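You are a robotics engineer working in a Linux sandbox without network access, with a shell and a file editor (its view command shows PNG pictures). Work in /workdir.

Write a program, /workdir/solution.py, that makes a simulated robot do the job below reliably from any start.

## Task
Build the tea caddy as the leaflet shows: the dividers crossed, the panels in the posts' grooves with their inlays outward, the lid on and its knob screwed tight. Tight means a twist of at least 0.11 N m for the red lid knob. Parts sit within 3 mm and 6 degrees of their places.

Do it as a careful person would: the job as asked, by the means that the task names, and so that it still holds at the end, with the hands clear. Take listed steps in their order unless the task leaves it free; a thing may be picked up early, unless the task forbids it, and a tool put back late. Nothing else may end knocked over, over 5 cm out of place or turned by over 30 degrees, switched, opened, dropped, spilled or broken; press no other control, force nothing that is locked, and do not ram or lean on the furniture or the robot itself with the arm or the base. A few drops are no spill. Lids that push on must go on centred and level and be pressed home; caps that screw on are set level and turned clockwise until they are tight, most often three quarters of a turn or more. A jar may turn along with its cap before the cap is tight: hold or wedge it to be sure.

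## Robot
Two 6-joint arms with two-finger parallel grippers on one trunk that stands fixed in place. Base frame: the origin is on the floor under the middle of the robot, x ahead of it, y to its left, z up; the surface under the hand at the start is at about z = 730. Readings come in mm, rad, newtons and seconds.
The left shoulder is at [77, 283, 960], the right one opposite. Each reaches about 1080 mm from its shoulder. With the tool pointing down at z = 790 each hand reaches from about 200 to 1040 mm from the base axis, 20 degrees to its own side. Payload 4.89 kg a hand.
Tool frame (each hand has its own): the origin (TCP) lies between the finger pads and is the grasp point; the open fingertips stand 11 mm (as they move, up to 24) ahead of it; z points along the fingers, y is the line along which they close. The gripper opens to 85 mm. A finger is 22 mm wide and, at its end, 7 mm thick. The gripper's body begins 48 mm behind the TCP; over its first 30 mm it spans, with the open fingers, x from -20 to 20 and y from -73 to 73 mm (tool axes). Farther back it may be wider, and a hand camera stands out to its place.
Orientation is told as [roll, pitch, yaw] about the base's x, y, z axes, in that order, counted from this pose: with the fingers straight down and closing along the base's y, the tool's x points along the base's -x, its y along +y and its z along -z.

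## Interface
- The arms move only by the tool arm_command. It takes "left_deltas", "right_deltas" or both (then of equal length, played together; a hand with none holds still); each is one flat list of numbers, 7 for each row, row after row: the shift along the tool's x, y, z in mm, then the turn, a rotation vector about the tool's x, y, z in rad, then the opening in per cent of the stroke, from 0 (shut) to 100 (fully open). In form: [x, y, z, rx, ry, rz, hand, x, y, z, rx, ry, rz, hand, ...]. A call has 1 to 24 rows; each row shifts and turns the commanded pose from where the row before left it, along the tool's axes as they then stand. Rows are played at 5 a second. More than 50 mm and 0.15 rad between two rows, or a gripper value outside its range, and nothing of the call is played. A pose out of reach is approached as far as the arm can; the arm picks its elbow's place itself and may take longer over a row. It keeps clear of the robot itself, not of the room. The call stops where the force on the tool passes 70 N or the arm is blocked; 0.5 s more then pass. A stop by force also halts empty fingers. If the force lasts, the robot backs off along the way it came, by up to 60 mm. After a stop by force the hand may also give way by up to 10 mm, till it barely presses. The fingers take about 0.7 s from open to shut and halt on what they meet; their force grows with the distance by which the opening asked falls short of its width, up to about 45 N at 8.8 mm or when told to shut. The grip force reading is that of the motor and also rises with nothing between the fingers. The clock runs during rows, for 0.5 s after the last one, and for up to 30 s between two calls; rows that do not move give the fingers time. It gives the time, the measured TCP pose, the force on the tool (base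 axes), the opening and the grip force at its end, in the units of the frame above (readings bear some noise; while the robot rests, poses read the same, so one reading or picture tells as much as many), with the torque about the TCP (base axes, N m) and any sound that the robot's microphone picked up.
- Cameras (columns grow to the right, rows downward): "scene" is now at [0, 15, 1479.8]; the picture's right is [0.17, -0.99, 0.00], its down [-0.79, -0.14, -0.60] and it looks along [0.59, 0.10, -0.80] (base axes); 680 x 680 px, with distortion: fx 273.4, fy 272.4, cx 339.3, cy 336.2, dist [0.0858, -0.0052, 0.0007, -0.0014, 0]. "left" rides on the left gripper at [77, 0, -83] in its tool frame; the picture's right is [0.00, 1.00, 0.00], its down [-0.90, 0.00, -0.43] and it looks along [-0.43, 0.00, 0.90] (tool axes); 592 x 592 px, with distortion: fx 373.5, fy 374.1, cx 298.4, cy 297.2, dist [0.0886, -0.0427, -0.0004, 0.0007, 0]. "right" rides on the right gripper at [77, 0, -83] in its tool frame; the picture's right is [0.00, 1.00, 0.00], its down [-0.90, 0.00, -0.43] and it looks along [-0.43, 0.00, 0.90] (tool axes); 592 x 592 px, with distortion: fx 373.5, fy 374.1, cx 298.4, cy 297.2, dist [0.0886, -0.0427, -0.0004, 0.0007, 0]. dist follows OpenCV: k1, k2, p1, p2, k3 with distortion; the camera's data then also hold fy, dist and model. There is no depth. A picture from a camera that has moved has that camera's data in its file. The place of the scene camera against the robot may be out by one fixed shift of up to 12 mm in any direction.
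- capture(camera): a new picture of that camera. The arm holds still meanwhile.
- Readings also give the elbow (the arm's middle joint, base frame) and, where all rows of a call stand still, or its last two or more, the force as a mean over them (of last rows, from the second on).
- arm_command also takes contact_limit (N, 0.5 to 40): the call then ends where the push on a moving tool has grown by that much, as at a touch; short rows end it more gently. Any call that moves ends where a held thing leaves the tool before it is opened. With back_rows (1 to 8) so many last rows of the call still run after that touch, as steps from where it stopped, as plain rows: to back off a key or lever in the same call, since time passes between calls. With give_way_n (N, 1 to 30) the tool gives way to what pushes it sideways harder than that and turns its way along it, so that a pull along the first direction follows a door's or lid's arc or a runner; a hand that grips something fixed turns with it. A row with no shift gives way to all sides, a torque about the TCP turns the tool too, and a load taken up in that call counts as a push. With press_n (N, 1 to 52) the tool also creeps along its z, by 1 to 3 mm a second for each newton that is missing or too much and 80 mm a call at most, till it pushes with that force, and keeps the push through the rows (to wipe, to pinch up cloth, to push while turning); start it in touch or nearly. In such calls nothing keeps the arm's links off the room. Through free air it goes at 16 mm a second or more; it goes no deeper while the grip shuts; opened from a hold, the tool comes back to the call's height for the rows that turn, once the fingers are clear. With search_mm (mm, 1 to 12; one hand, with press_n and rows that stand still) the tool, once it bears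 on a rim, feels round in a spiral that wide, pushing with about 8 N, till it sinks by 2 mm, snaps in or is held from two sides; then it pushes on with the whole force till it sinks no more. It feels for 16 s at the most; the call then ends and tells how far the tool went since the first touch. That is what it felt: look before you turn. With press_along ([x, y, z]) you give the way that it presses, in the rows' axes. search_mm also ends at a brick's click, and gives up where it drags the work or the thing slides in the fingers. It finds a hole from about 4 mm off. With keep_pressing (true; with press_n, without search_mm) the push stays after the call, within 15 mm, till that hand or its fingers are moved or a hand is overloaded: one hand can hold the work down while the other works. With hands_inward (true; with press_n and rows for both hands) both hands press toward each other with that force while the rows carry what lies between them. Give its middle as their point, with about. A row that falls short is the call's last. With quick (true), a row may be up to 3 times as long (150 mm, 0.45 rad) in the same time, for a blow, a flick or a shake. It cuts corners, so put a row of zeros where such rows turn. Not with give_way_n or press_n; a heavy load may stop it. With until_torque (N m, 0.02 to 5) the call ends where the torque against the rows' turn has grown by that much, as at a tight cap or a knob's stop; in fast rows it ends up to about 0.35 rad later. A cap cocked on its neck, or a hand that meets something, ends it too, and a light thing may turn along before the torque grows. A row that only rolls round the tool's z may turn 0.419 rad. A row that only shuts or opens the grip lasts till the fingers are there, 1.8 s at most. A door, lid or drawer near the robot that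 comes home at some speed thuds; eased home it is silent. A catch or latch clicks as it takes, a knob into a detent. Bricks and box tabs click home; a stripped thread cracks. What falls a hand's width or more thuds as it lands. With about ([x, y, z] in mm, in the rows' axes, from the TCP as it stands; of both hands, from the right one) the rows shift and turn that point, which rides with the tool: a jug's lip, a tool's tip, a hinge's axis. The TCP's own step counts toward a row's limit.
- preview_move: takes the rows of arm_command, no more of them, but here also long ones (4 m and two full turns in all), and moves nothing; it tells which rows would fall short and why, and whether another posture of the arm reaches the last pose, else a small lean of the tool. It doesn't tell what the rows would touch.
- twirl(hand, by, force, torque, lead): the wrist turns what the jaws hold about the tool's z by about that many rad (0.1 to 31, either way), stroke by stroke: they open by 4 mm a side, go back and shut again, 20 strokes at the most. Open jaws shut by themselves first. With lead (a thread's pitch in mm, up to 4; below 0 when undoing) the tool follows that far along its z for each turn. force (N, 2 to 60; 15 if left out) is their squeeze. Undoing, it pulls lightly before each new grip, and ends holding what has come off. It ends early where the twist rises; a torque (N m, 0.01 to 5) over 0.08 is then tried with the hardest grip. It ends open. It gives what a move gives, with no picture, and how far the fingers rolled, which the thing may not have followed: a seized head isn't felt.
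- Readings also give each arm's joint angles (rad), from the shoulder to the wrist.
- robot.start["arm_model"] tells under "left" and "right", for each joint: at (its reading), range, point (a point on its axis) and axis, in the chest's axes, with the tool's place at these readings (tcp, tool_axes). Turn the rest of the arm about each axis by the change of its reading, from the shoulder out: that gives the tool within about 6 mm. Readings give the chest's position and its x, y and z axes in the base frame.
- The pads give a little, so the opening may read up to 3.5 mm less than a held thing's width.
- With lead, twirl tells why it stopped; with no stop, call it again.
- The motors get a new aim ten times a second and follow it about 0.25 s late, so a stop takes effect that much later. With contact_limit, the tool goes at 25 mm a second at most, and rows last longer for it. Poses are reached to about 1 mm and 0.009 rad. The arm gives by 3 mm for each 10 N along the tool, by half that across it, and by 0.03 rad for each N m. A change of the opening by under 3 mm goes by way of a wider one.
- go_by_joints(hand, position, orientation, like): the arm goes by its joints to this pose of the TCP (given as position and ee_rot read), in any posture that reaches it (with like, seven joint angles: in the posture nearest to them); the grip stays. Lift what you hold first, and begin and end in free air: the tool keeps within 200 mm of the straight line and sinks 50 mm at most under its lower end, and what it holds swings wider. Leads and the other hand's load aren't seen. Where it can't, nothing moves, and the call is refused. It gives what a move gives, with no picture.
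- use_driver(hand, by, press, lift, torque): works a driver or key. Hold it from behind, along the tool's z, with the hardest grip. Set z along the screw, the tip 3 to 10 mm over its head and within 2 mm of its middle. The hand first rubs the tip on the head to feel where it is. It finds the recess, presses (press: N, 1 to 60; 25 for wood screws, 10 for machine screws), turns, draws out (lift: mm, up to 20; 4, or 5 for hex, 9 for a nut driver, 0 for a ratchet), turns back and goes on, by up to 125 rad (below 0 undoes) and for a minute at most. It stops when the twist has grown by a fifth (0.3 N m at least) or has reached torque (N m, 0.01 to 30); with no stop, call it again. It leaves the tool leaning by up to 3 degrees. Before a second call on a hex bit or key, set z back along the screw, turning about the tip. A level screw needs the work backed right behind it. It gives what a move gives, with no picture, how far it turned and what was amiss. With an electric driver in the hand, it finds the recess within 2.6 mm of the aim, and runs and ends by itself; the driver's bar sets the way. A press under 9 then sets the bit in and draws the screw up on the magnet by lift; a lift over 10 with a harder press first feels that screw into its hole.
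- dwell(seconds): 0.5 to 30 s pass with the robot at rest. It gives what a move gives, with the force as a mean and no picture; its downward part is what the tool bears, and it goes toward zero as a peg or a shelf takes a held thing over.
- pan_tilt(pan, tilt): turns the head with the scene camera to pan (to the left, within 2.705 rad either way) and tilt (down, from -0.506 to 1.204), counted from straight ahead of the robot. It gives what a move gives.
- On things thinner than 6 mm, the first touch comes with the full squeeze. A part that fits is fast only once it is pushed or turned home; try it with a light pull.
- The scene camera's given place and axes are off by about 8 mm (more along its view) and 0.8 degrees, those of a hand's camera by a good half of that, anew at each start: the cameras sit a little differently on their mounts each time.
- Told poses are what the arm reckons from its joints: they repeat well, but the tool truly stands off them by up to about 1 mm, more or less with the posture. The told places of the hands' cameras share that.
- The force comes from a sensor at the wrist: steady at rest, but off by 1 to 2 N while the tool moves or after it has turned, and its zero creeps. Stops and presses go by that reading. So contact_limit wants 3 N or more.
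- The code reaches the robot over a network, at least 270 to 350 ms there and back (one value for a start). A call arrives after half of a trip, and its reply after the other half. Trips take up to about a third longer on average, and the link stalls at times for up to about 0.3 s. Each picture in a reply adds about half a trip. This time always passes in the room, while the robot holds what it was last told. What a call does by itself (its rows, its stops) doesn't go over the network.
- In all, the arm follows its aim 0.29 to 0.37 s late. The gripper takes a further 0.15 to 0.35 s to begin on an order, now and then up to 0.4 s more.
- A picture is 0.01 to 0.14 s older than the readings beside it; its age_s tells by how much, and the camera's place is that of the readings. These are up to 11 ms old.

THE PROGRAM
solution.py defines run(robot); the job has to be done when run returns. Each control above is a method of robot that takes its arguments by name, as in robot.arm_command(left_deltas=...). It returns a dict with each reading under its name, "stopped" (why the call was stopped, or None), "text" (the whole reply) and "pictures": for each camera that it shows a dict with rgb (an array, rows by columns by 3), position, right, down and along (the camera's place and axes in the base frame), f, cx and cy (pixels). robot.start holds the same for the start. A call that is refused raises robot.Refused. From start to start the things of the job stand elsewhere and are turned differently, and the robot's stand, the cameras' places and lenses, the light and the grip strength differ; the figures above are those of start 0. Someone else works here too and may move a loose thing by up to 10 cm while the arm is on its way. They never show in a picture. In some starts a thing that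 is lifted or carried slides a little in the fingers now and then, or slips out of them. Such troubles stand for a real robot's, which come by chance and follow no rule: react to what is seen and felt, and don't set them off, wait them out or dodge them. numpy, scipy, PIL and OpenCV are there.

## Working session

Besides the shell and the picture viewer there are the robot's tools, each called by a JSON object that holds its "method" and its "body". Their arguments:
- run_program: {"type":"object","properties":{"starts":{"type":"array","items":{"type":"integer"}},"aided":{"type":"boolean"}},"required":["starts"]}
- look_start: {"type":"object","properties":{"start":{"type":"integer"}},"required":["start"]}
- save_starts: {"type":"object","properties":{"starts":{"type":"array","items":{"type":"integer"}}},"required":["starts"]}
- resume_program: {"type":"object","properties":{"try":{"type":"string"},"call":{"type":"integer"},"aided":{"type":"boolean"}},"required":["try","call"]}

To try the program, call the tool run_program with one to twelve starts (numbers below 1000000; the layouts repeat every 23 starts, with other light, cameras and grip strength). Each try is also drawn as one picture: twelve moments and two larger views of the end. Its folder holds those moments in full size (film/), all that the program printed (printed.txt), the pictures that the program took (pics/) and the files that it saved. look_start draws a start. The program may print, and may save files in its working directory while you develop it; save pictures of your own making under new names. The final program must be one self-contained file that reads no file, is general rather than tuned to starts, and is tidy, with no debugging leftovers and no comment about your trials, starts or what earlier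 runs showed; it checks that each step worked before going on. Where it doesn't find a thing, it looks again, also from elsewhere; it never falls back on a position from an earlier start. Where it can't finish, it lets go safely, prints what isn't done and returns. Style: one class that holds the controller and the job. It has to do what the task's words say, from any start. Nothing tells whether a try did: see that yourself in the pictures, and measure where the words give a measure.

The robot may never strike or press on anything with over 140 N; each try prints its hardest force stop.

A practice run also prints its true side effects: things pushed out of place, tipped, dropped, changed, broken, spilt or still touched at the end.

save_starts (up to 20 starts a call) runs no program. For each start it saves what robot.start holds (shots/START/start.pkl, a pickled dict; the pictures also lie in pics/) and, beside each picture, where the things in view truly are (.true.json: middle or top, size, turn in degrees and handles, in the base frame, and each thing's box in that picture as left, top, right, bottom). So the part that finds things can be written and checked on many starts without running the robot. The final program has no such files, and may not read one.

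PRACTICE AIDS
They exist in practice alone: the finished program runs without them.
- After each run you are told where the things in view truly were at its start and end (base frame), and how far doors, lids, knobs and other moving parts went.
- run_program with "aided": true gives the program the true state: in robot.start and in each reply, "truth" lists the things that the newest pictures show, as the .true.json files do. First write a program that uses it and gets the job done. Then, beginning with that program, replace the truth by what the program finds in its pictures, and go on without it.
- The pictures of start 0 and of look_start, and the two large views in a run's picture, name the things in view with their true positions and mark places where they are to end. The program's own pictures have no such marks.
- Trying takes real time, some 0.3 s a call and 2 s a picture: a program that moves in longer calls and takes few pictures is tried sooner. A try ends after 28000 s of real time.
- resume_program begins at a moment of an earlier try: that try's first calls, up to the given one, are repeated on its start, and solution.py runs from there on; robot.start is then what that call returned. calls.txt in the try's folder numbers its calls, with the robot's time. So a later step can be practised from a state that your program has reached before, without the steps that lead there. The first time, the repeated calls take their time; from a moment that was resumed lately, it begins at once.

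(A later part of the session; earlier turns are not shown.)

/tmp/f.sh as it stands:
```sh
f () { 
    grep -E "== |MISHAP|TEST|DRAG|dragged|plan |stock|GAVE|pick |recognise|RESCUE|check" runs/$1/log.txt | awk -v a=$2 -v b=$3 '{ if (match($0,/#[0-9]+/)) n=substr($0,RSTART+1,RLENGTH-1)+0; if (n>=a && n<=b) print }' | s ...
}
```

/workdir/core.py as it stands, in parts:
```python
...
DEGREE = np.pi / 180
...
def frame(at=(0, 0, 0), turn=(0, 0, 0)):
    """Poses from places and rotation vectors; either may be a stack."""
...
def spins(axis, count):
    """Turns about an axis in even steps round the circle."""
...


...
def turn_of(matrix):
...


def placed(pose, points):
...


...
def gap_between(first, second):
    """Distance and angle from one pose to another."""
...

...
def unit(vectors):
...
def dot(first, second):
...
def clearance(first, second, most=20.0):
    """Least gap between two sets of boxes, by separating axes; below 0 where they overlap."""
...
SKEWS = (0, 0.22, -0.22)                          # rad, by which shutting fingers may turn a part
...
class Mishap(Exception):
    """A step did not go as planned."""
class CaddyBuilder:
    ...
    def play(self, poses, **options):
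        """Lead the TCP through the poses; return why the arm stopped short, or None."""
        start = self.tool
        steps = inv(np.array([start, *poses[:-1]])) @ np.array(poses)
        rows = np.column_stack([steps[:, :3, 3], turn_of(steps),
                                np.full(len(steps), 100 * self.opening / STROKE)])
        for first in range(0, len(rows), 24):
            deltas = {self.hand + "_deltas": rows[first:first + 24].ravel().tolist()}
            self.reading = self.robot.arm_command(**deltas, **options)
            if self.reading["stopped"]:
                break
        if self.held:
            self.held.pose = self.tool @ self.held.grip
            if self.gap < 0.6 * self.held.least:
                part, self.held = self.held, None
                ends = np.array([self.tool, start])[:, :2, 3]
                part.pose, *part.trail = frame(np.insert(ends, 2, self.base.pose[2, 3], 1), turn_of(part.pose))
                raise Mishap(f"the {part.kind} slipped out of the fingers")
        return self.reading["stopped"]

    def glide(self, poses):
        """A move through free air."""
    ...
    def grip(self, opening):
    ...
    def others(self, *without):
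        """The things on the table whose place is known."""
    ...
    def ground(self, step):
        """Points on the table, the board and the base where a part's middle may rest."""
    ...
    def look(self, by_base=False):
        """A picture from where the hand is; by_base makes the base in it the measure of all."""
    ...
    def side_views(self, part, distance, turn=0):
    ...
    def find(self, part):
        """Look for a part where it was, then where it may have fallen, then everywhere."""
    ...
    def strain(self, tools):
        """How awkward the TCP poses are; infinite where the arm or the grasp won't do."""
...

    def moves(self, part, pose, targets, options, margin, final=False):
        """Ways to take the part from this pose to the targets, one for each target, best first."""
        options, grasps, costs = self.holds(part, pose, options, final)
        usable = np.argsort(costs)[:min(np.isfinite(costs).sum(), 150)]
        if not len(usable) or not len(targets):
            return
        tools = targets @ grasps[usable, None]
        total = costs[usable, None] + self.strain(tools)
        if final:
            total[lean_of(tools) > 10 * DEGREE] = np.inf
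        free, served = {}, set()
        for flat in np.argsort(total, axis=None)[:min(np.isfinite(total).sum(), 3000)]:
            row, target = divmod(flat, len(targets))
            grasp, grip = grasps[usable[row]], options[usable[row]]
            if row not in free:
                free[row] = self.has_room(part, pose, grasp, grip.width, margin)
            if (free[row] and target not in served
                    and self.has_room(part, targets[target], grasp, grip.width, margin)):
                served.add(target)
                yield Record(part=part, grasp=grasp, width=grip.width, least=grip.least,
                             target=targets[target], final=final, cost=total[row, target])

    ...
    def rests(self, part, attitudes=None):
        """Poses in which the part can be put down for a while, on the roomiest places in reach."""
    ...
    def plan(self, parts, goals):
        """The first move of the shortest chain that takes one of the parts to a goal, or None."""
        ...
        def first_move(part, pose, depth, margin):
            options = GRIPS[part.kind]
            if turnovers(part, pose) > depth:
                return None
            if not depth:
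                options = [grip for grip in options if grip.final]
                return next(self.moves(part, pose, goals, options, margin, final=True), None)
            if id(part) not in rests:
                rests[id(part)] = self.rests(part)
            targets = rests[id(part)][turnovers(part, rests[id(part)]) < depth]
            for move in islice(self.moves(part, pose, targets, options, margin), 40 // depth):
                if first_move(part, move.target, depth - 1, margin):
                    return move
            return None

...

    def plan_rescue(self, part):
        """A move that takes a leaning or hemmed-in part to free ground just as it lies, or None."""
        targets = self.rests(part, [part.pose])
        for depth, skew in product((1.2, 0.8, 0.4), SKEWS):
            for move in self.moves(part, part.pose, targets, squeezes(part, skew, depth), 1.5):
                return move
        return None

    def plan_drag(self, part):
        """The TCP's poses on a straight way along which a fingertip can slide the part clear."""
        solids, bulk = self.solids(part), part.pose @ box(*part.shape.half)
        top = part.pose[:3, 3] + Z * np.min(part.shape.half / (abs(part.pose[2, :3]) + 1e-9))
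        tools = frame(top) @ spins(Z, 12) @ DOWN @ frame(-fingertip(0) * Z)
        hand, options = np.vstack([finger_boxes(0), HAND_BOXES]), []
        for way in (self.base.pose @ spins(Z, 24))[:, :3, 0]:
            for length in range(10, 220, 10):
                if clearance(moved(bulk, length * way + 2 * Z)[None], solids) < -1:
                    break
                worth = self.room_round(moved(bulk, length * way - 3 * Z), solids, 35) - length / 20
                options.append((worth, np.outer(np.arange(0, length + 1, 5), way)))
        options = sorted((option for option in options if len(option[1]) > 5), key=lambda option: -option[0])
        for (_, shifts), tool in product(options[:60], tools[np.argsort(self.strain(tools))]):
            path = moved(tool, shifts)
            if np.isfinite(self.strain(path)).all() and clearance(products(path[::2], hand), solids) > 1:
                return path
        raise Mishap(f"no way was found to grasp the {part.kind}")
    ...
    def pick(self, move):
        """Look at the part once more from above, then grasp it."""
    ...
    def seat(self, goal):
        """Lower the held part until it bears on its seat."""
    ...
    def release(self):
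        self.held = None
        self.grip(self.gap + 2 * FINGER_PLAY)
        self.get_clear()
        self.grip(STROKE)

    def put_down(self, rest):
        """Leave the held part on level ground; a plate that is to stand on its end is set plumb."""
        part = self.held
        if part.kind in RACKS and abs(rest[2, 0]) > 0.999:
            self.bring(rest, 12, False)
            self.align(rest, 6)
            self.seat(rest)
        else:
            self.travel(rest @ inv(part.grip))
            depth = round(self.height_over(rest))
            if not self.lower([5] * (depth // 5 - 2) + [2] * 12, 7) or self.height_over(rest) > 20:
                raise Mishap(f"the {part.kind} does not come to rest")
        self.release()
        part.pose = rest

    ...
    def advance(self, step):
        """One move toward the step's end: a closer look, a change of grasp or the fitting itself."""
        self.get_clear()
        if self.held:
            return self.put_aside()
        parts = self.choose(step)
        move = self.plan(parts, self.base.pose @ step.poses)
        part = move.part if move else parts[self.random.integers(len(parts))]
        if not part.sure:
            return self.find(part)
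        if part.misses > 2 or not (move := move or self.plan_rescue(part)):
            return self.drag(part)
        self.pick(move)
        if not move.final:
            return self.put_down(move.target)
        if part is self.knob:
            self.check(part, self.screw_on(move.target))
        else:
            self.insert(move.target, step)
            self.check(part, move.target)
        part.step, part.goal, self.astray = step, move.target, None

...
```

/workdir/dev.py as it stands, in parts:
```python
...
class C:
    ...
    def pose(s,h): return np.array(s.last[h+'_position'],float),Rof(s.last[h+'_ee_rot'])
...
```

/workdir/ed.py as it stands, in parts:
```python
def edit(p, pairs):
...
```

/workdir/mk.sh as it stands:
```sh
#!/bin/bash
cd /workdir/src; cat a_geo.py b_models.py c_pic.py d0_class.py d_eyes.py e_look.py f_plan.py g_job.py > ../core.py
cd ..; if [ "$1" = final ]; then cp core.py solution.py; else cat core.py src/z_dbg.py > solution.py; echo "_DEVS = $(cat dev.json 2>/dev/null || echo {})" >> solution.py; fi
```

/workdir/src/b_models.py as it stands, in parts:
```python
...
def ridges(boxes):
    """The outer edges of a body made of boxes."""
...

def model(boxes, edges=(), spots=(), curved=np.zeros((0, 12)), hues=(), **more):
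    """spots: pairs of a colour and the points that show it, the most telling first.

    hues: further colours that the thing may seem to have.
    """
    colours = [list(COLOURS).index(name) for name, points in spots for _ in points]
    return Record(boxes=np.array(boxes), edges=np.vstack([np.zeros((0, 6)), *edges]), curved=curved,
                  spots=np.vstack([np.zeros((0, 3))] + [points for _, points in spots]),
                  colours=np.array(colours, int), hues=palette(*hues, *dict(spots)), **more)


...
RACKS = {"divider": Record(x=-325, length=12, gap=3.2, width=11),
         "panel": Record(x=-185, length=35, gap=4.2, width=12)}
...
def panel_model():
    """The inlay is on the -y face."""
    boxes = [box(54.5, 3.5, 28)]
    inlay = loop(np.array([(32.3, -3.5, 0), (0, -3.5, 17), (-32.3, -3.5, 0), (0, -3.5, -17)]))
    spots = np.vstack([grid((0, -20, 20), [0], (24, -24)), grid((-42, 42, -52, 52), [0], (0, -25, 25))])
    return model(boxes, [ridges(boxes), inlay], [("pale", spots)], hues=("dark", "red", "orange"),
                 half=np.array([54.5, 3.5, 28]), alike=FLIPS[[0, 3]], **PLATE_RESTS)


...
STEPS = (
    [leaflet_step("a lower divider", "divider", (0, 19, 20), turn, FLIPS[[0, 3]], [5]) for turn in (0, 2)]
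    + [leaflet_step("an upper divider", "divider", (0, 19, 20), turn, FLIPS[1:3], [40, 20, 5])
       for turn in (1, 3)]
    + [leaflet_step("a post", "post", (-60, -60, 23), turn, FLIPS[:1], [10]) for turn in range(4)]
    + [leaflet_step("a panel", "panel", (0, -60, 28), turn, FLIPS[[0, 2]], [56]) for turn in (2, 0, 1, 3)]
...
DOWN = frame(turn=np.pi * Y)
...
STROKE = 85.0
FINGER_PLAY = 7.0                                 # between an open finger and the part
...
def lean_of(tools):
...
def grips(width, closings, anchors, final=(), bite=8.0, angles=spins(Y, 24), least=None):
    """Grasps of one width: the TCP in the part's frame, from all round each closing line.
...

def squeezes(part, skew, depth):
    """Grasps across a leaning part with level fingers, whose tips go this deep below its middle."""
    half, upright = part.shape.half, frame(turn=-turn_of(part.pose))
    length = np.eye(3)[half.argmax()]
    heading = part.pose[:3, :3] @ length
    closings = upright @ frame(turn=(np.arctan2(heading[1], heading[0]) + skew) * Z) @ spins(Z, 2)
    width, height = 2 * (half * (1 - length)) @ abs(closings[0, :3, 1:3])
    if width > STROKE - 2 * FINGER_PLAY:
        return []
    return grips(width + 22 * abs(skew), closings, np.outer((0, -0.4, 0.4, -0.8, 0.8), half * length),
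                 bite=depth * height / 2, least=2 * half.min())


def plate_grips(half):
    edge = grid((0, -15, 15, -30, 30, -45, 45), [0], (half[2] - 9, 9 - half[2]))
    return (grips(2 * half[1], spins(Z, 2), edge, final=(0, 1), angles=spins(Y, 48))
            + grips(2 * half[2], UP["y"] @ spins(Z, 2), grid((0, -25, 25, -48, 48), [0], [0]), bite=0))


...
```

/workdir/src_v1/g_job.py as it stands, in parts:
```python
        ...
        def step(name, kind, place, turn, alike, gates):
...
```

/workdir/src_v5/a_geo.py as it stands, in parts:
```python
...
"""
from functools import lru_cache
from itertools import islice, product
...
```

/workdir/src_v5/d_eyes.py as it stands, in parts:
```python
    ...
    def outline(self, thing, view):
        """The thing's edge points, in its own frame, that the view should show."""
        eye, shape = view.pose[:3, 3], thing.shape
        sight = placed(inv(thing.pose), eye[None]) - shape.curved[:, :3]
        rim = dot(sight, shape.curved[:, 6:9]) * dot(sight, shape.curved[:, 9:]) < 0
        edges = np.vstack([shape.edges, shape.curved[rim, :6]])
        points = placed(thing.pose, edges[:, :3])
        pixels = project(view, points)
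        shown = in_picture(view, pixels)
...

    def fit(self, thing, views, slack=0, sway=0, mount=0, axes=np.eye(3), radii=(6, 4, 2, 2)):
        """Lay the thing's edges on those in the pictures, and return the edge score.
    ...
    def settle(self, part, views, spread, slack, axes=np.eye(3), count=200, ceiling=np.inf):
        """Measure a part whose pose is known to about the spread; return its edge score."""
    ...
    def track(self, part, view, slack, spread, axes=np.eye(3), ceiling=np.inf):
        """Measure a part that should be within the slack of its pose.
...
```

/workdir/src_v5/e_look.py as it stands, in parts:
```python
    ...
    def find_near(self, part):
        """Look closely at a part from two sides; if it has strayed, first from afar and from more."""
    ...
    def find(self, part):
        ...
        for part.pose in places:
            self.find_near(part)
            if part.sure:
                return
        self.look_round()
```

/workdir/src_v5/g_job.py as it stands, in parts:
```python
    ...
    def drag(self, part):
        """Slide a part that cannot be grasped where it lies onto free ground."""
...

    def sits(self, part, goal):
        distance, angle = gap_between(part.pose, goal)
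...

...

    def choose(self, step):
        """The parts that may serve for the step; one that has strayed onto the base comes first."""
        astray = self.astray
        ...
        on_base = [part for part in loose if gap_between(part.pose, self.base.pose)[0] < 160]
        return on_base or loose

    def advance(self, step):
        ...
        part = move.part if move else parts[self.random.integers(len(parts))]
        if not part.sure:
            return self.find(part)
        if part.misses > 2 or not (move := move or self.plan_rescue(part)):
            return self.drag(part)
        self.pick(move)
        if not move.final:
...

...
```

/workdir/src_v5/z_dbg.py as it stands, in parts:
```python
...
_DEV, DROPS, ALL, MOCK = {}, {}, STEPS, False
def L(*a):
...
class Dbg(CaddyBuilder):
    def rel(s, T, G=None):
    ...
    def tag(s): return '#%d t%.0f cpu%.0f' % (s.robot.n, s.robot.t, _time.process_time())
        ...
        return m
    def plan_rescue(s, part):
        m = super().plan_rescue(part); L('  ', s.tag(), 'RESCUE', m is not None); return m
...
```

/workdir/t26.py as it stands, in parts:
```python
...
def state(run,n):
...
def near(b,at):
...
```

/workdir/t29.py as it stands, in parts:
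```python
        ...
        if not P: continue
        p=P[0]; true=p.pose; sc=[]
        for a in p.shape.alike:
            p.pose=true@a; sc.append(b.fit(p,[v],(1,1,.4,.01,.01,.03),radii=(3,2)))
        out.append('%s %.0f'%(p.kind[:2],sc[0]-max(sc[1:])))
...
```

```bash
cd /workdir; export OMP_NUM_THREADS=1; python3 - <<'EOF'
from ed import edit
edit('b_models.py',[
('''def model(boxes, edges=(), spots=(), curved=np.zeros((0, 12)), hues=(), **more):
    """spots: pairs of a colour and the points that show it, the most telling first.

    hues: further colours that the thing may seem to have.
    """''','''def model(boxes, edges=(), spots=(), curved=np.zeros((0, 12)), front=np.zeros((0, 6)), hues=(), **more):
    """spots: pairs of a colour and the points that show it, the most telling first.

    front: edges painted on the -y face. hues: further colours that the thing may seem to have.
    """'''),
('''edges=np.vstack([np.zeros((0, 6)), *edges]), curved=curved,
''','''edges=np.vstack([np.zeros((0, 6)), *edges]), curved=curved,
                  front=front,
'''),
('''[ridges(boxes), inlay], [("pale", spots)], hues''','''[ridges(boxes)], [("pale", spots)], front=inlay, hues'''),
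])
edit('d_eyes.py',[
('''        sight = placed(inv(thing.pose), eye[None]) - shape.curved[:, :3]
        rim = dot(sight, shape.curved[:, 6:9]) * dot(sight, shape.curved[:, 9:]) < 0
        edges = np.vstack([shape.edges, shape.curved[rim, :6]])
''','''        local = placed(inv(thing.pose), eye[None])[0]
        sight = local - shape.curved[:, :3]
        rim = dot(sight, shape.curved[:, 6:9]) * dot(sight, shape.curved[:, 9:]) < 0
        edges = np.vstack([shape.edges, shape.curved[rim, :6], *[shape.front] * int(unit(local)[1] < -0.2)])
''')])
edit('g_job.py',[(("    def sits(","    def choose("),'''    def sits(self, part, goal, views):
        """Whether the part, as just measured, is at its goal and the right way round."""
        distance, angle = gap_between(part.pose, goal)
        *others, own = [self.fit(part, views, radii=()) for part.pose in part.pose @ part.shape.alike[::-1]]
        return (part.seen and distance < (1.2 if part.kind == "divider" else 2)
                and (angle < 3.5 * DEGREE or part is self.knob) and all(score < own + 3 for score in others))

    def check(self, part, goal):
        """See that the part sits at its goal; if that is in doubt, look again from two sides."""
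        part.pose = goal
        views = [self.look(by_base=True)]
        self.track(part, views[0], (1, 1, 0.4, 0.01, 0.01, 0.03), (2, 2, 1, 0.02, 0.02, 0.08))
        if not self.sits(part, goal, views):
            part.pose = goal
            views = self.side_views(part, 200)
            self.settle(part, views, (2, 2, 2, 0.04, 0.04, 0.08), (2, 2, 2, 0.05, 0.05, 0.1), count=600)
            if not self.sits(part, goal, views):
                raise Mishap(f"the {part.kind} does not sit right")

''')])
EOF
./mk.sh; sed -i 's/sc.append(b.fit(p,\[v\],(1,1,.4,.01,.01,.03),radii=(3,2)))/sc.append(b.fit(p,[v],radii=()))/; s/p=P\[0\]; true=p.pose/p=P[0]; b.fit(p,[v],(1,1,.4,.01,.01,.03),radii=(4,3,2)); true=p.pose/' t29.py
python3 t29.py 017_start106 017_start101 017_start108 $(ls runs | grep ^015 | head -3) & python3 t29.py 017_start103 017_start102 $(ls runs | grep ^014 | head -4); wait; source /tmp/f.sh;  f 017_start100 225 257
```

```text
017_start106 di 8, di -9
017_start103 di 12, di 10, di 13, di 12, po 18, po 14, po 13, po 13, pa -0, pa -0, pa -0, pa 0
017_start101 di 11, di 9, di 9, di 10, po 12, po 17, po 18, po 16, pa 0, pa 0, pa 0, pa -0
017_start102 di 13, di 15, di 10, di 13, po 17, po 15, po 15, po 17, pa 0, pa 0, pa -0, pa -0
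017_start108 di 9, di 9, di 13, di 11, po 17, po 16, po 14, po 13, pa -0, pa -0, pa 0, pa 0
014_start50 di 10, di 10, di 13, di 14, po 17, po 14, po 16, po 16, pa 0, pa 0, pa 0, pa -0
015_start50 di 13, di 16, di 10, di 12, po 16, po 16, po 17, po 16, pa 0, pa -0, pa -0, pa 0
014_start51 di 11, di 9, di 12, di 12, po 17, po 15, po 14, po 13, pa 0, pa -0, pa -0, pa -0
015_start51 di 10, di 8, di 7, di 10, po 17, po 14, po 14, po 12, pa -0, pa -0, pa -0, pa -0
014_start53 di 10, di 10, di 10, di 2, po 15, po 16, po 14, po 13, pa -0, pa 0, pa -0, pa 0
015_start53 di 12, di 10, di 1, di 2, po 14, po 16, po 10, po 14, pa 0, pa -0, pa 0, pa -0
014_start55 di 13, di 9, di 2, di -2, po 13, po 17, po 17, po 15, pa 0, pa -0, pa -0, pa 0
 #248 check [-0.2 -0.0 -0.1] [0.3 0.0 -0.0] True
#248 == 3 an upper divider
 #248 plan False 0s
 #248 RESCUE False
 #248 DRAG divider [-183.4 -6.4 13.6] [0.1 -0.6 179.7]
 #248 MISHAP Mishap('no way was found to grasp the divider')
 #252 recognise divider 1 [-183.2 -6.2 13.6] [0.2 -0.1 179.8] up [0. -0. 1.] seen True q 0.4 c 0.3 TRUTH d [0.1 -0.4 -0.5] yaw -135.0 tilt 0
 #256 recognise divider 1 [-183.3 -6.3 13.3] [0.1 -0.0 179.6] up [0. -0. 1.] seen True q 0.4 c 0.5 TRUTH d [0.1 -0.3 -0.8] yaw -135.0 tilt 0
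 #256 plan False 0s
 #256 RESCUE False
 #256 DRAG divider [-183.3 -6.3 13.3] [0.1 -0.0 179.6]
 #256 MISHAP Mishap('no way was found to grasp the divider')
```

```bash
cd /workdir; export OMP_NUM_THREADS=1; python3 - <<'EOF'
from ed import edit
edit('g_job.py',[('score < own + 3','score < own + 5'),
('''            self.seat(rest)
''','''            self.seat(rest)
            self.opening = self.gap + 4
            self.glide([self.tool] * 8)
'''),
('''        """Leave the held part on level ground; a plate that is to stand on its end is set plumb."""''',
 '''        """Leave the held part on level ground.

        A plate that is to stand on its end is set plumb, and calms down between barely open fingers.
        """'''),
('''        self.held = None
        self.grip(self.gap + 2 * FINGER_PLAY)
''','''        part, self.held = self.held, None
        self.grip(self.gap + 2 * FINGER_PLAY)
''') if False else ('''        self.pick(move)
        if not move.final:''','''        self.pick(move)
        if not move.final:'''),
])
edit('b_models.py',[(("def squeezes","def plate_grips"),'''def squeezes(part, skew, depth):
    """Grasps across a part as it lies or leans, with level fingers down to this share of its height."""
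    half, upright = part.shape.half, frame(turn=-turn_of(part.pose))
    length = np.eye(3)[half.argmax()]
    heading = part.pose[:3, :3] @ length
    closings = upright @ frame(turn=(np.arctan2(heading[1], heading[0]) + skew) * Z) @ spins(Z, 2)
    width, height = 2 * (half * (1 - length)) @ abs(closings[0, :3, 1:3])
    if width > STROKE - 2 * FINGER_PLAY:
        return []
    anchors = np.outer((0, -0.4, 0.4, -0.8, 0.8, -1, 1), half * length)
    return grips(width + 22 * abs(skew), closings, anchors, bite=max(depth * height, 4.3) - height / 2,
                 least=2 * half.min())


''')])
edit('f_plan.py',[
('''    def moves(self, part, pose, targets, options, margin, final=False):
        """Ways to take the part from this pose to the targets, one for each target, best first."""''',
'''    def moves(self, part, pose, targets, options, margin, final=False, chance=0):
        """Ways to take the part from this pose to the targets, one for each target, best first.

        chance mixes up the order of the targets.
        """'''),
('''        total = costs[usable, None] + self.strain(tools)
''','''        total = costs[usable, None] + self.strain(tools) + self.random.uniform(0, chance, len(targets))
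'''),
('''self.moves(part, pose, targets, options, margin), 40 // depth)''','''self.moves(part, pose, targets, options, margin, chance=depth - 1), 40 // depth)'''),
(("    def plan_rescue","    def plan_drag"),'''    def plan_rescue(self, part):
        """A move that takes a leaning or hemmed-in part, or else a neighbour, to free ground; or None."""
        own = part.pose @ part.shape.boxes
        neighbours = [other for other in self.others(part, self.base, self.leaflet)
                      if not other.step and clearance(own, other.pose @ other.shape.boxes) < 12]
        for thing in (part, *neighbours):
            targets = self.rests(thing, [thing.pose])
            for depth, skew in product((1.1, 0.9, 0.7, 0.35, 0), SKEWS):
                for move in self.moves(thing, thing.pose, targets, squeezes(thing, skew, depth), 1.5, chance=1):
                    return move
        return None

''')])
EOF
./mk.sh; cat > t30.py <<'EOF'
from t26 import *
from core import *
for run,n,at in (('017_start100',248,(-183,-6,13)),('017_start105',135,(-198,-7,14)),('017_start104',162,(360,78,-14)),('017_start105',286,(140,58,-14))):
    b=state(run,n); p=near(b,at); step=STEPS[3 if '105' not in run else 1]; t=time.time()
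    m=b.plan([p],b.base.pose@step.poses); print(run,'plan',m is not None,'%.0fs'%(time.time()-t))
    m=m or b.plan_rescue(p)
    if m: print('   ',m.part.kind,rel(m.part.pose,b.base.pose),'->',rel(m.target,b.base.pose),m.width,m.grasp[:3,3].round(),lean_of(m.part.pose@m.grasp)/DEGREE)
EOF
python3 t30.py
```

```text
017_start100 plan False 1s
    divider [-183.44   -6.44   13.6 ] [  0.15  -0.6  179.7 ] -> [320.   258.    -4.89] [ -0.13  -0.45 119.7 ] 9.963588776761052 [-75.   4.  34.] 30.000000000000018
017_start105 plan False 1s
    divider [-198.59   -6.85   14.04] [   0.      1.05 -179.52] -> [160.   -42.     4.03] [ -0.33  -0.79 135.47] 10.176952921887128 [55. -0.  5.] 0.0
017_start104 plan True 1s
    divider [360.02  77.99 -13.92] [-72.93  63.53 -63.41] -> [180.   -2.   39.5] [ 90.71 -52.4   90.71] 40.0 [ -9. -23.  -0.] 44.98293419353832
017_start105 plan True 0s
    divider [140.45  59.03 -13.65] [ 75.7  -58.38 -58.24] -> [160.  -42.   39.5] [ 80.19 -61.52  80.19] 40.0 [16. 23. -0.] 44.975486203726504
```

```bash
cd /workdir; export OMP_NUM_THREADS=1; python3 - <<'EOF'
from ed import edit
edit('b_models.py',[(("    if width > STROKE - 2 * FINGER_PLAY:","def plate_grips"),'''    if width > STROKE - 2 * FINGER_PLAY or skew and width < 15:
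        return []
    bite = max(depth * height, 4.3) - height / 2
    anchors = np.outer((0, -0.4, 0.4, -0.8, 0.8, -1, 1), half * length) + max(-bite, 0) * part.pose[2, :3]
    return grips(width + 22 * abs(skew), closings, anchors, bite=max(bite, 0),
                 angles=spins(Y, 24) if depth else DOWN, least=2 * half.min())


''')])
EOF
./mk.sh; python3 t30.py; cat mock.py | head -80
```

```text
017_start100 plan False 1s
    panel [-185.09    3.05   11.65] [ 0.07 -0.11 -0.17] -> [240.   258.     3.11] [ -0.03  -0.14 -90.17] 7.064363845703251 [ 0.  0. 47.] 1.4787793334710982e-06
017_start105 plan False 1s
    divider [-198.59   -6.85   14.04] [   0.      1.05 -179.52] -> [140.    58.     4.03] [ -0.41  -0.7  120.47] 5.469613538834297 [55. -0. 15.] 0.0
017_start104 plan True 1s
    divider [360.02  77.99 -13.92] [-72.93  63.53 -63.41] -> [180.   -2.   39.5] [ 90.71 -52.4   90.71] 40.0 [ -9. -23.  -0.] 44.98293419353832
017_start105 plan True 0s
    divider [140.45  59.03 -13.65] [ 75.7  -58.38 -58.24] -> [160.  -42.   39.5] [ 80.19 -61.52  80.19] 40.0 [16. 23. -0.] 44.975486203726504
import sys,json,pickle,time
from solution import *
import solution as S
NAME=dict(lid='veneered',panel='inlaid',divider='slotted',post='grooved',knob='red lid')
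COL=dict(table=(190,160,120),board=(125,130,122),dark=(100,76,63),green=(68,100,72),orange=(170,105,65),pale=(215,195,160),red=(160,55,42),paper=(200,192,182),black=(30,30,30),wood=(200,160,110))
class Refused(Exception): pass
PROPS=dict(chock=frame((106,36,-9.6),(0,.19,0))@frame(turn=QUARTER*Z)@UP['y'],top=frame((5,10,43.6),.4*Z)@UP['y'],rail=frame((-190,30,-7.5),(-.17,0,0))@UP['-y'],
 wall=frame((96,-62,-5),1.5*Z)@UP['x'],lean=frame((-10,98,-4),(-.45,0,0))@UP['y'],onbase=frame((-5,-55,7.6),.1*Z)@UP['y'])
class Mock:
    Refused=Refused
    def __init__(s,n,drop=None):
        s.st=pickle.load(open(f'/workdir/shots/{n}/start.pkl','rb')); s.start=s.st; s.rng=np.random.default_rng(n); s.drop=drop or {}; s.np=0
        T={}
        for c in('scene','left','right'):
            for t in json.load(open(f'/workdir/shots/{n}/pics/000_{c}.true.json'))['things']: T[(t['name'],tuple(t['centre']))]=t
        T=list(T.values()); b=[t for t in T if t['name']=='caddy base'][0]; s.B=frame([*b['centre'][:2],755],b['yaw']*DEGREE*Z)
        l=[t for t in T if 'leaflet' in t['name']]; s.Lf=frame([*l[0]['centre'][:2],730],l[0]['yaw']*DEGREE*Z)@frame((0,-96,0)) if l else s.B@frame((0,290,-25))
        s.parts=[]
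        for k in('divider','panel'):
            for i,y in enumerate(RACK_ROWS): s.parts.append(Record(kind=k,pose=s.B@frame((RACKS[k].x,y,-16+PARTS[k].half[2]))@FLIPS[int(k=='divider' and i>1)]))
        for t in T:
            for k in('lid','post','knob'):
                if t['name'].startswith(NAME[k]): s.parts.append(Record(kind=k,pose=frame(t['centre'],t['yaw']*DEGREE*Z)@frame(turn=round(t['tilt']/90)*QUARTER*X)))
        s.H={h:frame(s.st[h+'_position'],Rotation.from_euler('xyz',s.st[h+'_ee_rot']).as_rotvec())@DOWN for h in('left','right')}
        s.gap=dict(left=85.,right=85.); s.held=None; s.t=0; s.mount=frame(s.rng.normal(size=3)*3,s.rng.normal(size=3)*.005); s.tw=0; s.minc=99
        sp=[(-80,-66.25),(-66.25,-53.75),(-53.75,53.75),(53.75,66.25),(66.25,80)]
        s.bb=s.B@np.array([box(a,b,(-16,-11 if i%2 and j%2 else 0)) for i,a in enumerate(sp) for j,b in enumerate(sp)]+list(BASE.boxes[1:]))
    def read(s,stopped=None):
        r=dict(time=s.t,stopped=stopped,text='')
        for h in s.H: r.update({h+'_position':s.H[h][:3,3].round(1).tolist(),h+'_ee_rot':Rotation.from_matrix((s.H[h]@DOWN)[:3,:3]).as_euler('xyz').round(3).tolist(),h+'_finger_gap':s.gap[h],h+'_force':[0,0,0],h+'_wrist_torque':[0,0,0]})
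        return r
    def world(s,without=None):
        return np.vstack([s.B@JIG.boxes,s.bb,s.Lf@frame(turn=-27*DEGREE*X)@box(210,(0,2),(0,297))[None]]+[p.pose@PARTS[p.kind].boxes[:7 if not(p.kind=='lid' and s.held and s.held.kind=='knob') else 6 ] if p.kind=='lid' else p.pose@PARTS[p.kind].boxes for p in s.parts if p is not without and not(p.kind=='knob' and s.tw>=3)])
    def arm_command(s,contact_limit=None,press_n=None,**k):
        (key,rows),=[(a,b) for a,b in k.items() if a.endswith('deltas')]; h=key[:-7]; rows=np.reshape(rows,(-1,7)); s.t+=.8
        assert len(rows)<=24 and norm(rows[:,:3],axis=1).max()<=50 and norm(rows[:,3:6],axis=1).max()<=.15 and 0<=rows[:,6].min() and rows[:,6].max()<=100,rows
        for r in rows:
            s.t+=.2; old=s.H[h]; new=old@frame(r[:3],r[3:6]); a=arm_at(new,1 if h=='left' else -1)
            if a.reach>815 or abs(a.roll)>172*DEGREE: S.L('MOCK out of reach',a.reach,a.roll)
            want=r[6]*.85
            if press_n:
                p=min(s.parts,key=lambda p:norm((p.pose-old)[:2,3])); up=max(UP.values(),key=lambda u:u[2,:3]@p.pose[2,:3]); yaw=turn_of(p.pose@inv(up))*Z
                q=(p.pose+new-old)[:3,3]; l=placed(inv(s.B),q[None])[0]; q[2]=755+(-16 if beyond(BOARD,l)<0 else -25)+abs(up[2,:3])@PARTS[p.kind].half
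                p.pose=frame(q,yaw)@up; s.H[h]=new; continue
            if s.held and want>s.gap[h]: s.held=None
            if not s.held:
                if want<s.gap[h]:
                    for p in s.parts:
                        sw=(old@box(11,s.gap[h]/2,(fingertip(30)-37,fingertip(30)-.5)))[None]; bx=p.pose@PARTS[p.kind].boxes
                        hit=[b for b in bx if clearance(sw,b[None],2)<0]
                        if hit and want<3:
                            y=placed(inv(old)@np.array(hit),CORNERS)[...,1]; want=np.ptp(y) if p.kind not in('lid','knob') else dict(lid=44,knob=30)[p.kind]; p.pose=moved(p.pose,-old[:3,1]*(y.max()+y.min())/2); s.held=p; s.G=inv(old)@p.pose; s.np+=1; s.nrow=0; break
                s.gap[h]=want
            W=s.world(s.held); n=int(norm(r[:3])/.5)+1 if contact_limit else 1
            for i in range(1,n+1):
                H=old@frame(r[:3]*i/n,r[3:6]*i/n); own=np.vstack([H@finger_boxes(s.gap[h]),H@HAND_BOXES,link_boxes(H,1 if h=='left' else -1)])
                c=clearance(own,W,3); c2=clearance(H@s.G@PARTS[s.held.kind].boxes,W,3) if s.held else 9
                if s.held and s.held.kind=='knob':
                    lid=[p for p in s.parts if p.kind=='lid'][0]; d=(inv(lid.pose)@H@s.G)[:3,3]
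                    if norm(d[:2])<10: c2=min(c2,d[2]-30 if not hasattr(s,'eng') else (H@s.G)[2,3]-s.eng-30)
                    if norm(d[:2])<2 and d[2]<30.1 and not hasattr(s,'eng'): s.eng=lid.pose[2,3]
                    if hasattr(s,'eng'): lid.pose[2,3]=max(s.eng,(H@s.G)[2,3]-30); c2=(H@s.G)[2,3]-s.eng-30
                if contact_limit and min(c,c2)<-.6: return s.read('stopped: the force on the tool changed by as much as was asked')
                if not contact_limit and min(c,c2)<-1.5: S.L('MOCK collision hand %.1f held %.1f'%(c,c2)); s.minc=min(s.minc,c,c2)
                s.H[h]=H
                if s.held: s.held.pose=H@s.G
            if s.held:
                s.nrow+=1
                if s.np in s.drop and s.nrow==s.drop[s.np][0]:
                    if s.drop[s.np][1] in PROPS: p=s.held; s.held=None; s.gap[h]=0; p.pose=s.B@PROPS[s.drop[s.np][1]]; return s.read()
                    up=UP[s.drop[s.np][1]]; p=s.held; s.held=None; s.gap[h]=0
                    for _ in range(999):
                        q=(inv(s.B)@p.pose)[:2,3]+s.rng.normal(size=2)*(20+_); lev=-16 if abs(q[0])<400 and -110<q[1]<190 else -25
                        P=s.B@frame([*q,lev+abs(up[2,:3])@PARTS[p.kind].half],s.rng.uniform(0,7)*Z)@up
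                        if clearance(P@PARTS[p.kind].boxes,s.world(p)[2:],9)>8 and clearance(P@PARTS[p.kind].boxes,s.world(p),3)>-.1 and q[1]>-150: break
                    p.pose=P; S.L('MOCK drop',p.kind,q); return s.read('stopped: left the tool')
        return s.read()
    def dwell(s,seconds): return s.read()
    def twirl(s,hand,**k):
        s.tw+=1; s.t+=35; kn=[p for p in s.parts if p.kind=='knob'][0]; kn.pose=moved(kn.pose,-1.2*Z); s.held=None; s.gap[hand]=44.5
```

```bash
cd /workdir; export OMP_NUM_THREADS=1; python3 - <<'EOF'
from ed import edit
edit('g_job.py',[
('''        """The parts that may serve for the step; one that has strayed onto the base comes first."""''',
 '''        """The parts that may serve for the step: first one that lies on the base, last upturned ones."""'''),
('''        return on_base or loose
''','''        upright = [part for part in loose if np.max(step.poses[:, 2, :3] @ part.pose[2, :3]) > -0.7]
        return on_base or upright or loose
'''),
('''        if not part.sure:
            return self.find(part)
        if part.misses > 2 or not (move := move or self.plan_rescue(part)):
            return self.drag(part)
''','''        if not part.sure:
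            return self.find(part)
        if part.misses > 2 or not (move := move or self.plan_rescue(part)):
            return self.drag(part)
'''),
])
edit('z_dbg.py',[('''    def plan_rescue(s, part):''','''    def find(s, part):
        super().find(part)
        if _DEV.get('drag') and part.sure and part.kind in RACKS and abs(part.pose[2, 1]) > 0.9:
            _DEV['drag'] -= 1; part.misses = 3; L('  ', s.tag(), 'TEST force drag')
    def plan_rescue(s, part):''')])
EOF
echo '{"any": {"random": 5, "drag": 1}}' > dev.json; ./mk.sh; tail -25 mock.py | cut -c1-250; time python3 mock.py 7 | tail -5
```

```text
            bx=PARTS[q.kind].boxes
            if q.kind=='knob':
                bx=[b for z in range(-15,15) for b in drum(np.interp(z+.5,[-15,-12.3,-9,-6,-1,9,13,14.8,15],[11,11,8.5,8.5,15,15,12,6,0])*1.03,(z,z+1))]
            items+=[(q.pose@b,dict(lid='dark',panel='pale',divider='orange',post='dark',knob='red')[q.kind],q) for b in bx]
        for b,col,q in items:
            P=placed(b,grid(*[(-1,0,1)]*3)); z=(P-C[:3,3])@C[:3,2]
            if z.max()<1: continue
            u=project(v,P); lo,hi=(np.clip(u.min(0)-3,0,592).astype(int),np.clip(u.max(0)+4,0,592).astype(int)) if z.min()>20 else((0,0),(592,592))
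            if hi[0]<=lo[0] or hi[1]<=lo[1]: continue
            sl=np.s_[lo[1]:hi[1],lo[0]:hi[0]]; M=(inv(b)@C).astype(np.float32); d=s.rays[sl]@M[:3,:3].T+1e-12; a=(-1-M[:3,3])/d; c=(1-M[:3,3])/d
            tn=np.minimum(a,c); tf=np.maximum(a,c); t0=np.maximum(np.maximum(tn[...,0],tn[...,1]),tn[...,2]); ok=(np.minimum(np.minimum(tf[...,0],tf[...,1]),tf[...,2])>t0)&(t0>0)&(t0<dep[sl])
            ax=tn[ok].argmax(-1); nrm=unit(b[:3,:3].T)[ax]*-np.sign(d[ok][np.arange(len(ax)),ax])[:,None]; cc=np.tile(np.float32(COL[col]),(len(ax),1))
            if q is not None:
                l=placed(inv(q.pose)@C,s.rays[sl][ok]*t0[ok][:,None])
                if q.kind=='panel': cc[(l[:,1]<-3.4)&(abs(l[:,0])/32.3+abs(l[:,2])/17<1)]=COL['red']
                if q.kind=='lid': top=(abs(l[:,2]+2)<.1)&(abs(l[:,:2]).max(1)<60); cc[top]=np.where((abs(l[top,0])>abs(l[top,1]))[:,None],COL['pale'],COL['orange'])
                if q.kind=='knob': nrm=unit((l-(0,0,3))@q.pose[:3,:3].T)
            img[sl][ok]=cc*(.72+nrm@np.array([.1,.06,.28]))[:,None]; dep[sl][ok]=t0[ok]
        p['rgb']=np.clip(cv2.GaussianBlur(img,(0,0),.7)+s.rng.normal(size=img.shape)*1.5,0,255).astype(np.uint8); s.last=p['rgb']
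        return dict(pictures={camera:p})
if __name__=='__main__':
    for a in sys.argv[1:]:
        n,*d=a.split(','); m=Mock(int(n),{int(x.split(':')[0]):(int(x.split(':')[1]),x.split(':')[2]) for x in d}); t=time.time()
        b=S.run(m,False,f'/tmp/mock{n}.txt'); print(a,'sim %.0f s, %d calls, cpu %.0f, picks %d, minc %.1f'%(m.t,b.robot.n,time.time()-t,m.np,m.minc),sum(p.step is not None for p in b.parts),flush=True)
        cv2.imwrite('/workdir/m3.png',m.last[::-1,::-1,::-1])
a post: no viewpoint is in reach
a post: no viewpoint is in reach
Stopped: gave up on a post
Not done: a post, a panel, a panel, a panel, a panel, the lid, the knob
7 sim 517 s, 329 calls, cpu 116, picks 14, minc -3.8 7
real	1m56.910s
user	1m55.112s
sys	0m1.732s
```

```bash
cd /workdir; grep -E "== |MISHAP|TEST|DRAG|MOCK|plan |stock|pick |recognise|RESCUE|check" /tmp/mock7.txt | tail -50 | cut -c1-190; grep -n "MOCK" src/z_dbg.py
```

```text
     #249 t405 cpu70 recognise panel 1 [-185.04  139.01   11.74] [-0.04  0.1   0.02] up [-0. -0.  1.] seen True q 0.34 c 0.88 
     #249 t405 cpu70 recognise panel 1 [-185.11  -64.78   11.69] [0.03 0.07 0.04] up [-0.  0.  1.] seen True q 0.38 c 0.82 
     #249 t405 cpu71 recognise panel 1 [-185.1     3.13   11.72] [-0.1   0.12  0.09] up [-0. -0.  1.] seen True q 0.30 c 0.63 
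     #249 t405 cpu72 recognise post 1 [-220.11  240.      7.68] [ -0.05  -0.18 -52.8 ] up [0. 0. 1.] seen True q 0.30 c 0.92 
     #249 t405 cpu74 recognise post 1 [153.94 127.    16.65] [-0.08 -0.1  95.93] up [ 0. -0.  1.] seen True q 0.38 c 0.92 
     #249 t405 cpu82 recognise post 4 [-86.83 -97.42  72.78] [  1.18 -16.53 156.72] up [ 0.05 -0.2   0.98] seen False q 0.01 c 0.17 
     #249 t405 cpu83 recognise knob 3 [274.94 129.11  -1.49] [ -0.55   1.19 -12.55] up [-0.02 -0.01  1.  ] seen True q 0.48 c 0.82 
#249 t405 cpu83 stock: missing ['post'] leaflet [ 40.28 289.29]
     #253 t412 cpu85 recognise post 2 [154.15 126.96  16.92] [-0.15 -0.08 95.88] up [-0. -0.  1.] seen True q 0.40 c 0.83 
   #253 t412 cpu85 pick post [154.15 126.96  16.92] [-0.15 -0.08 95.88] final w 22 tcp [-0. -0. 35.] lean 0>0 roll 26>-1 reach 390>502
     #270 t435 cpu87 check [-0.01 -0.04  0.19] [-0.    0.11 -0.28] True
#270 t435 cpu87 == 6 a post
     #274 t442 cpu89 recognise post 2 [-219.84  239.97    7.88] [ -0.08  -0.21 -52.77] up [0. 0. 1.] seen True q 0.36 c 0.83 
   #274 t442 cpu89 pick post [-219.84  239.97    7.88] [ -0.08  -0.21 -52.77] final w 22 tcp [ 0.  0. 35.] lean 0>0 roll 56>-79 reach 778>485
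     #292 t469 cpu91 check [ 0.08  0.09 -0.01] [-0.35 -0.    0.24] True
#292 t469 cpu91 == 7 a post
     #310 t492 cpu93 recognise lid 1 [380.84 -32.94   0.58] [  0.06   0.06 -70.03] up [-0.  0.  1.] seen True q 0.44 c 0.86 
     #310 t492 cpu94 recognise panel 1 [-185.07  138.98   11.75] [-0.08  0.06  0.03] up [-0. -0.  1.] seen True q 0.34 c 0.89 
     #310 t492 cpu94 recognise panel 1 [-185.03   70.99   11.76] [-0.11  0.07  0.04] up [-0. -0.  1.] seen True q 0.36 c 0.87 
     #310 t492 cpu94 recognise panel 1 [-185.01    3.06   11.68] [-0.19  0.08  0.05] up [-0. -0.  1.] seen True q 0.33 c 0.83 
     #310 t492 cpu95 recognise panel 1 [-185.07  -64.9    11.7 ] [-0.09  0.11 -0.02] up [-0. -0.  1.] seen True q 0.34 c 0.66 
     #310 t492 cpu104 recognise post 4 [-89.26 -95.66  74.8 ] [-15.03  -3.37  88.06] up [-0.13 -0.2   0.97] seen False q 0.07 c 0.30 
     #310 t492 cpu105 recognise knob 3 [274.87 129.02  -1.45] [-0.31  1.05 85.51] up [-0.02  0.01  1.  ] seen True q 0.48 c 0.84 
#310 t492 cpu105 stock: missing ['post'] leaflet [ 38.23 294.22]
   #310 t492 cpu105 MISHAP Mishap('no post was in sight')
     #328 t514 cpu107 recognise lid 1 [380.87 -32.95   0.56] [  0.02   0.11 -70.02] up [-0. -0.  1.] seen True q 0.44 c 0.86 
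     #328 t514 cpu107 recognise panel 1 [-185.08    3.03   11.74] [0.01 0.08 0.01] up [-0.  0.  1.] seen True q 0.35 c 0.89 
     #328 t514 cpu108 recognise panel 1 [-185.06  138.93   11.75] [-0.09  0.05  0.02] up [-0. -0.  1.] seen True q 0.35 c 0.87 
     #328 t514 cpu108 recognise panel 1 [-185.08   70.96   11.73] [-0.1   0.08  0.04] up [-0. -0.  1.] seen True q 0.35 c 0.82 
     #328 t514 cpu108 recognise panel 1 [-185.05  -64.98   11.79] [-0.15  0.06  0.01] up [-0. -0.  1.] seen True q 0.25 c 0.72 
     #328 t514 cpu114 recognise post 4 [-620.71 -108.31   -3.95] [-61.58  50.97  47.47] up [-0.9  -0.37  0.22] seen True q 0.33 c 0.12 
     #328 t514 cpu115 recognise knob 3 [274.96 128.9   -1.21] [-0.49 -0.17  9.4 ] up [ 0.   -0.01  1.  ] seen True q 0.48 c 0.84 
#328 t514 cpu115 stock: missing [] leaflet [ 47.15 290.24]
   #328 t514 cpu115 MISHAP Mishap('no post was in sight')
   #328 t514 cpu115 plan False 0s
   #328 t514 cpu115 MISHAP Mishap('no viewpoint is in reach')
   #328 t514 cpu116 plan False 0s
   #328 t514 cpu116 MISHAP Mishap('no viewpoint is in reach')
   #328 t514 cpu116 plan False 0s
   #328 t514 cpu116 MISHAP Mishap('no viewpoint is in reach')
   #328 t514 cpu116 plan False 0s
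   #328 t514 cpu116 MISHAP Mishap('no viewpoint is in reach')
   #328 t514 cpu116 plan False 0s
   #328 t514 cpu116 MISHAP Mishap('no viewpoint is in reach')
   #328 t514 cpu116 plan False 0s
   #328 t514 cpu116 MISHAP Mishap('no viewpoint is in reach')
   #328 t514 cpu117 plan False 0s
   #328 t514 cpu117 MISHAP Mishap('no viewpoint is in reach')
   #328 t514 cpu117 plan False 0s
   #328 t514 cpu117 MISHAP Mishap('no viewpoint is in reach')
8:_DEV, DROPS, ALL, MOCK = {}, {}, STEPS, False
90:        if s.held and n in DROPS and not MOCK:
```

```bash
cd /workdir; export OMP_NUM_THREADS=1; python3 - <<'EOF'
from ed import edit
edit('e_look.py',[('''            self.find_near(part)
''','''            with suppress(Mishap):
                self.find_near(part)
''')])
edit('a_geo.py',[('from functools import','from contextlib import suppress\nfrom functools import')])
EOF
echo '{}' > dev.json; ./mk.sh; (python3 mock.py 7 | tail -2) & python3 mock.py 0,2:3:y,4:3:-y,12:3:y | tail -4; wait; grep -E "== |MISHAP|TEST|DRAG|MOCK|plan |stock|pick |RESCUE" /tmp/mock0.txt | sed -E 's/ t[0-9]+ cpu/ c/; s/ +/ /g; s/ roll.*//' | cut -c1-170 | head -60
```

```text
The caddy is built.
7 sim 757 s, 409 calls, cpu 73, picks 19, minc 99.0 14
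a lower divider: the divider slipped out of the fingers
a post: the post slipped out of the fingers
The caddy is built.
0,2:3:y,4:3:-y,12:3:y sim 1061 s, 561 calls, cpu 161, picks 26, minc 99.0 14
#31 c14 stock: missing [] leaflet [-10.57 289.44]
#31 c14 == 0 a lower divider
 #31 c14 pick divider [-324.62 -64.94 3.88] [ 0.02 0.02 -0.02] final w 5.0 tcp [-0. -0. 26.] lean 0>0
#48 c16 == 1 a lower divider
 #48 c16 pick divider [-324.56 2.93 3.99] [-0.1 -0.02 0.03] final w 5.0 tcp [ 0. 0. 26.] lean 0>0
MOCK drop divider [-395.86 -19.21]
 #54 c17 MISHAP Mishap('the divider slipped out of the fingers')
 #63 c22 pick divider [-395.76 -19.3 -13.48] [-71.1 67.33 -66.72] REST [320. 258. 30.5] [ 69.28 -69.28 69.28] w 40.0 tcp [ 16. -22. -0.] lean 45>45
 #88 c30 pick divider [320.05 257.66 29.93] [ 69.56 69.66 -69.38] REST [320. 118. 4.] [ -0. -0. -150.] w 5.0 tcp [-56. 0. 22.] lean 45>45
MOCK drop divider [338.32 216.75]
 #94 c31 MISHAP Mishap('the divider slipped out of the fingers')
 #102 c37 plan False 0s
 #102 c38 RESCUE False
 #102 c38 DRAG divider [338.34 216.69 -22.49] [ -3.55 126.18 -125.11]
 #115 c45 pick divider [338.35 246.66 -22.47] [ -3.58 126.19 -125.08] REST [320. 258. 30.5] [ 35.18 -84.92 35.18] w 40.0 tcp [ 16. -23. -0.] lean 45>45
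 #140 c54 pick divider [319.35 258.68 29.82] [ 100.57 41.53 -100.21] REST [320. 118. 4.] [ -0. -0. -150.] w 5.0 tcp [-56. 0. 22.] lean 45>45
 #159 c60 pick divider [319.91 117.84 3.76] [ 0.08 -0.01 -150.12] final w 5.0 tcp [ 0. 0. 26.] lean 0>0
#176 c62 == 2 an upper divider
 #176 c62 pick divider [-324.5 70.77 4.06] [179.84 0.18 -0.14] final w 5.0 tcp [ 2. 0. -26.] lean 8>8
#195 c63 == 3 an upper divider
 #195 c64 pick divider [-324.55 138.72 3.95] [179.77 0.13 -0.09] REST [400. 258. -5.] [ 127.28 -127.28 -0. ] w 5.0 tcp [ 21. 0. -25.] lean 23>23
 #214 c70 pick divider [400.04 258.37 -5.23] [-127.21 127.24 -0.07] final w 5.0 tcp [ -0. -0. -26.] lean 0>0
#234 c72 == 4 a post
 #238 c74 pick post [108.26 198.58 7.89] [ -0.13 -0.08 -96.9 ] final w 22 tcp [ 0. 0. 35.] lean 0>0
#255 c76 == 5 a post
 #259 c78 pick post [162.68 144.06 16.93] [ -0.15 0.3 148.3 ] final w 22 tcp [ 0. 0. 35.] lean 0>0
MOCK drop post [169.5 175.6]
 #265 c78 MISHAP Mishap('the post slipped out of the fingers')
 #277 c92 pick post [ 32.65 -169.84 7.9 ] [ -0.04 -0.21 -130.14] final w 22 tcp [-0. -0. 35.] lean 0>0
#295 c94 == 6 a post
 #299 c99 pick post [-142.71 234.67 7.9 ] [-0.15 -0.03 39.85] REST [400. 258. 8.] [0. 0. 0.] w 22 tcp [ 0. -3. 35.] lean 15>15
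 #318 c112 pick post [400.1 258.12 7.45] [-0.03 -0.09 0.08] final w 22 tcp [-0. 0. 35.] lean 0>0
#336 c115 == 7 a post
 #336 c115 pick post [169.59 175.44 -5.04] [ 67.82 -71.16 -71.25] REST [400. 258. 8.] [ -0. -0. -180.] w 22 tcp [ 0. 15. 14.] lean 45>45
 #356 c129 pick post [400.01 258.21 7.43] [ -0.01 0.37 179.64] final w 22 tcp [ 0. -0. 35.] lean 0>0
#378 c133 == 8 a panel
 #378 c133 pick panel [-184.72 -64.97 11.95] [-0.04 0.03 0. ] final w 7.0 tcp [-0. 0. 35.] lean 0>0
#397 c134 == 9 a panel
 #397 c134 pick panel [-184.73 2.96 11.95] [-0.03 0.06 0.03] final w 7.0 tcp [ 0. 0. 35.] lean 0>0
#416 c136 == 10 a panel
 #416 c136 pick panel [-184.77 70.88 11.94] [-0.01 0.06 0. ] final w 7.0 tcp [ 0. -0. 35.] lean 0>0
#435 c137 == 11 a panel
 #435 c137 pick panel [-184.66 138.6 12.08] [0.02 0.1 0.12] final w 7.0 tcp [ 0. 0. 35.] lean 0>0
#453 c139 == 12 the lid
 #457 c139 pick lid [224.21 -9.22 0.88] [ -0.01 0.02 137.01] final w 44 tcp [ 0. 0. 22.] lean 0>0
#474 c142 == 13 the knob
 #478 c145 pick knob [ 57.78 -155.57 -10.45] [ 140.79 -110.32 -1.57] REST [320. 58. -1.] [ 46.72 -80.93 46.72] w 30 tcp [ 11. 0. -11.] lean 45>45
 #498 c150 pick knob [320.09 58.17 -2.17] [ 86.94 -22.14 -21.8 ] REST [320. 58. -1.] [ 0. 0. 15.] w 30 tcp [ 0. 12. 15.] lean 44>45
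 #518 c155 pick knob [319.92 58.27 -0.99] [ 1.5 -0.4 8.63] final w 30 tcp [ 0. -0. 19.] lean 2>0
#547 c159 == 12 the lid
 #547 c159 pick lid [ 0.01 0.15 66.64] [ 0.05 -0.04 170.19] final w 44 tcp [ 0. 0. 22.] lean 0>0
```

```bash
cd /workdir; echo '{"any": {"random": 5, "drag": 1}}' > dev.json; ./mk.sh; python3 -c "import solution"
```

```text
(no output)
```

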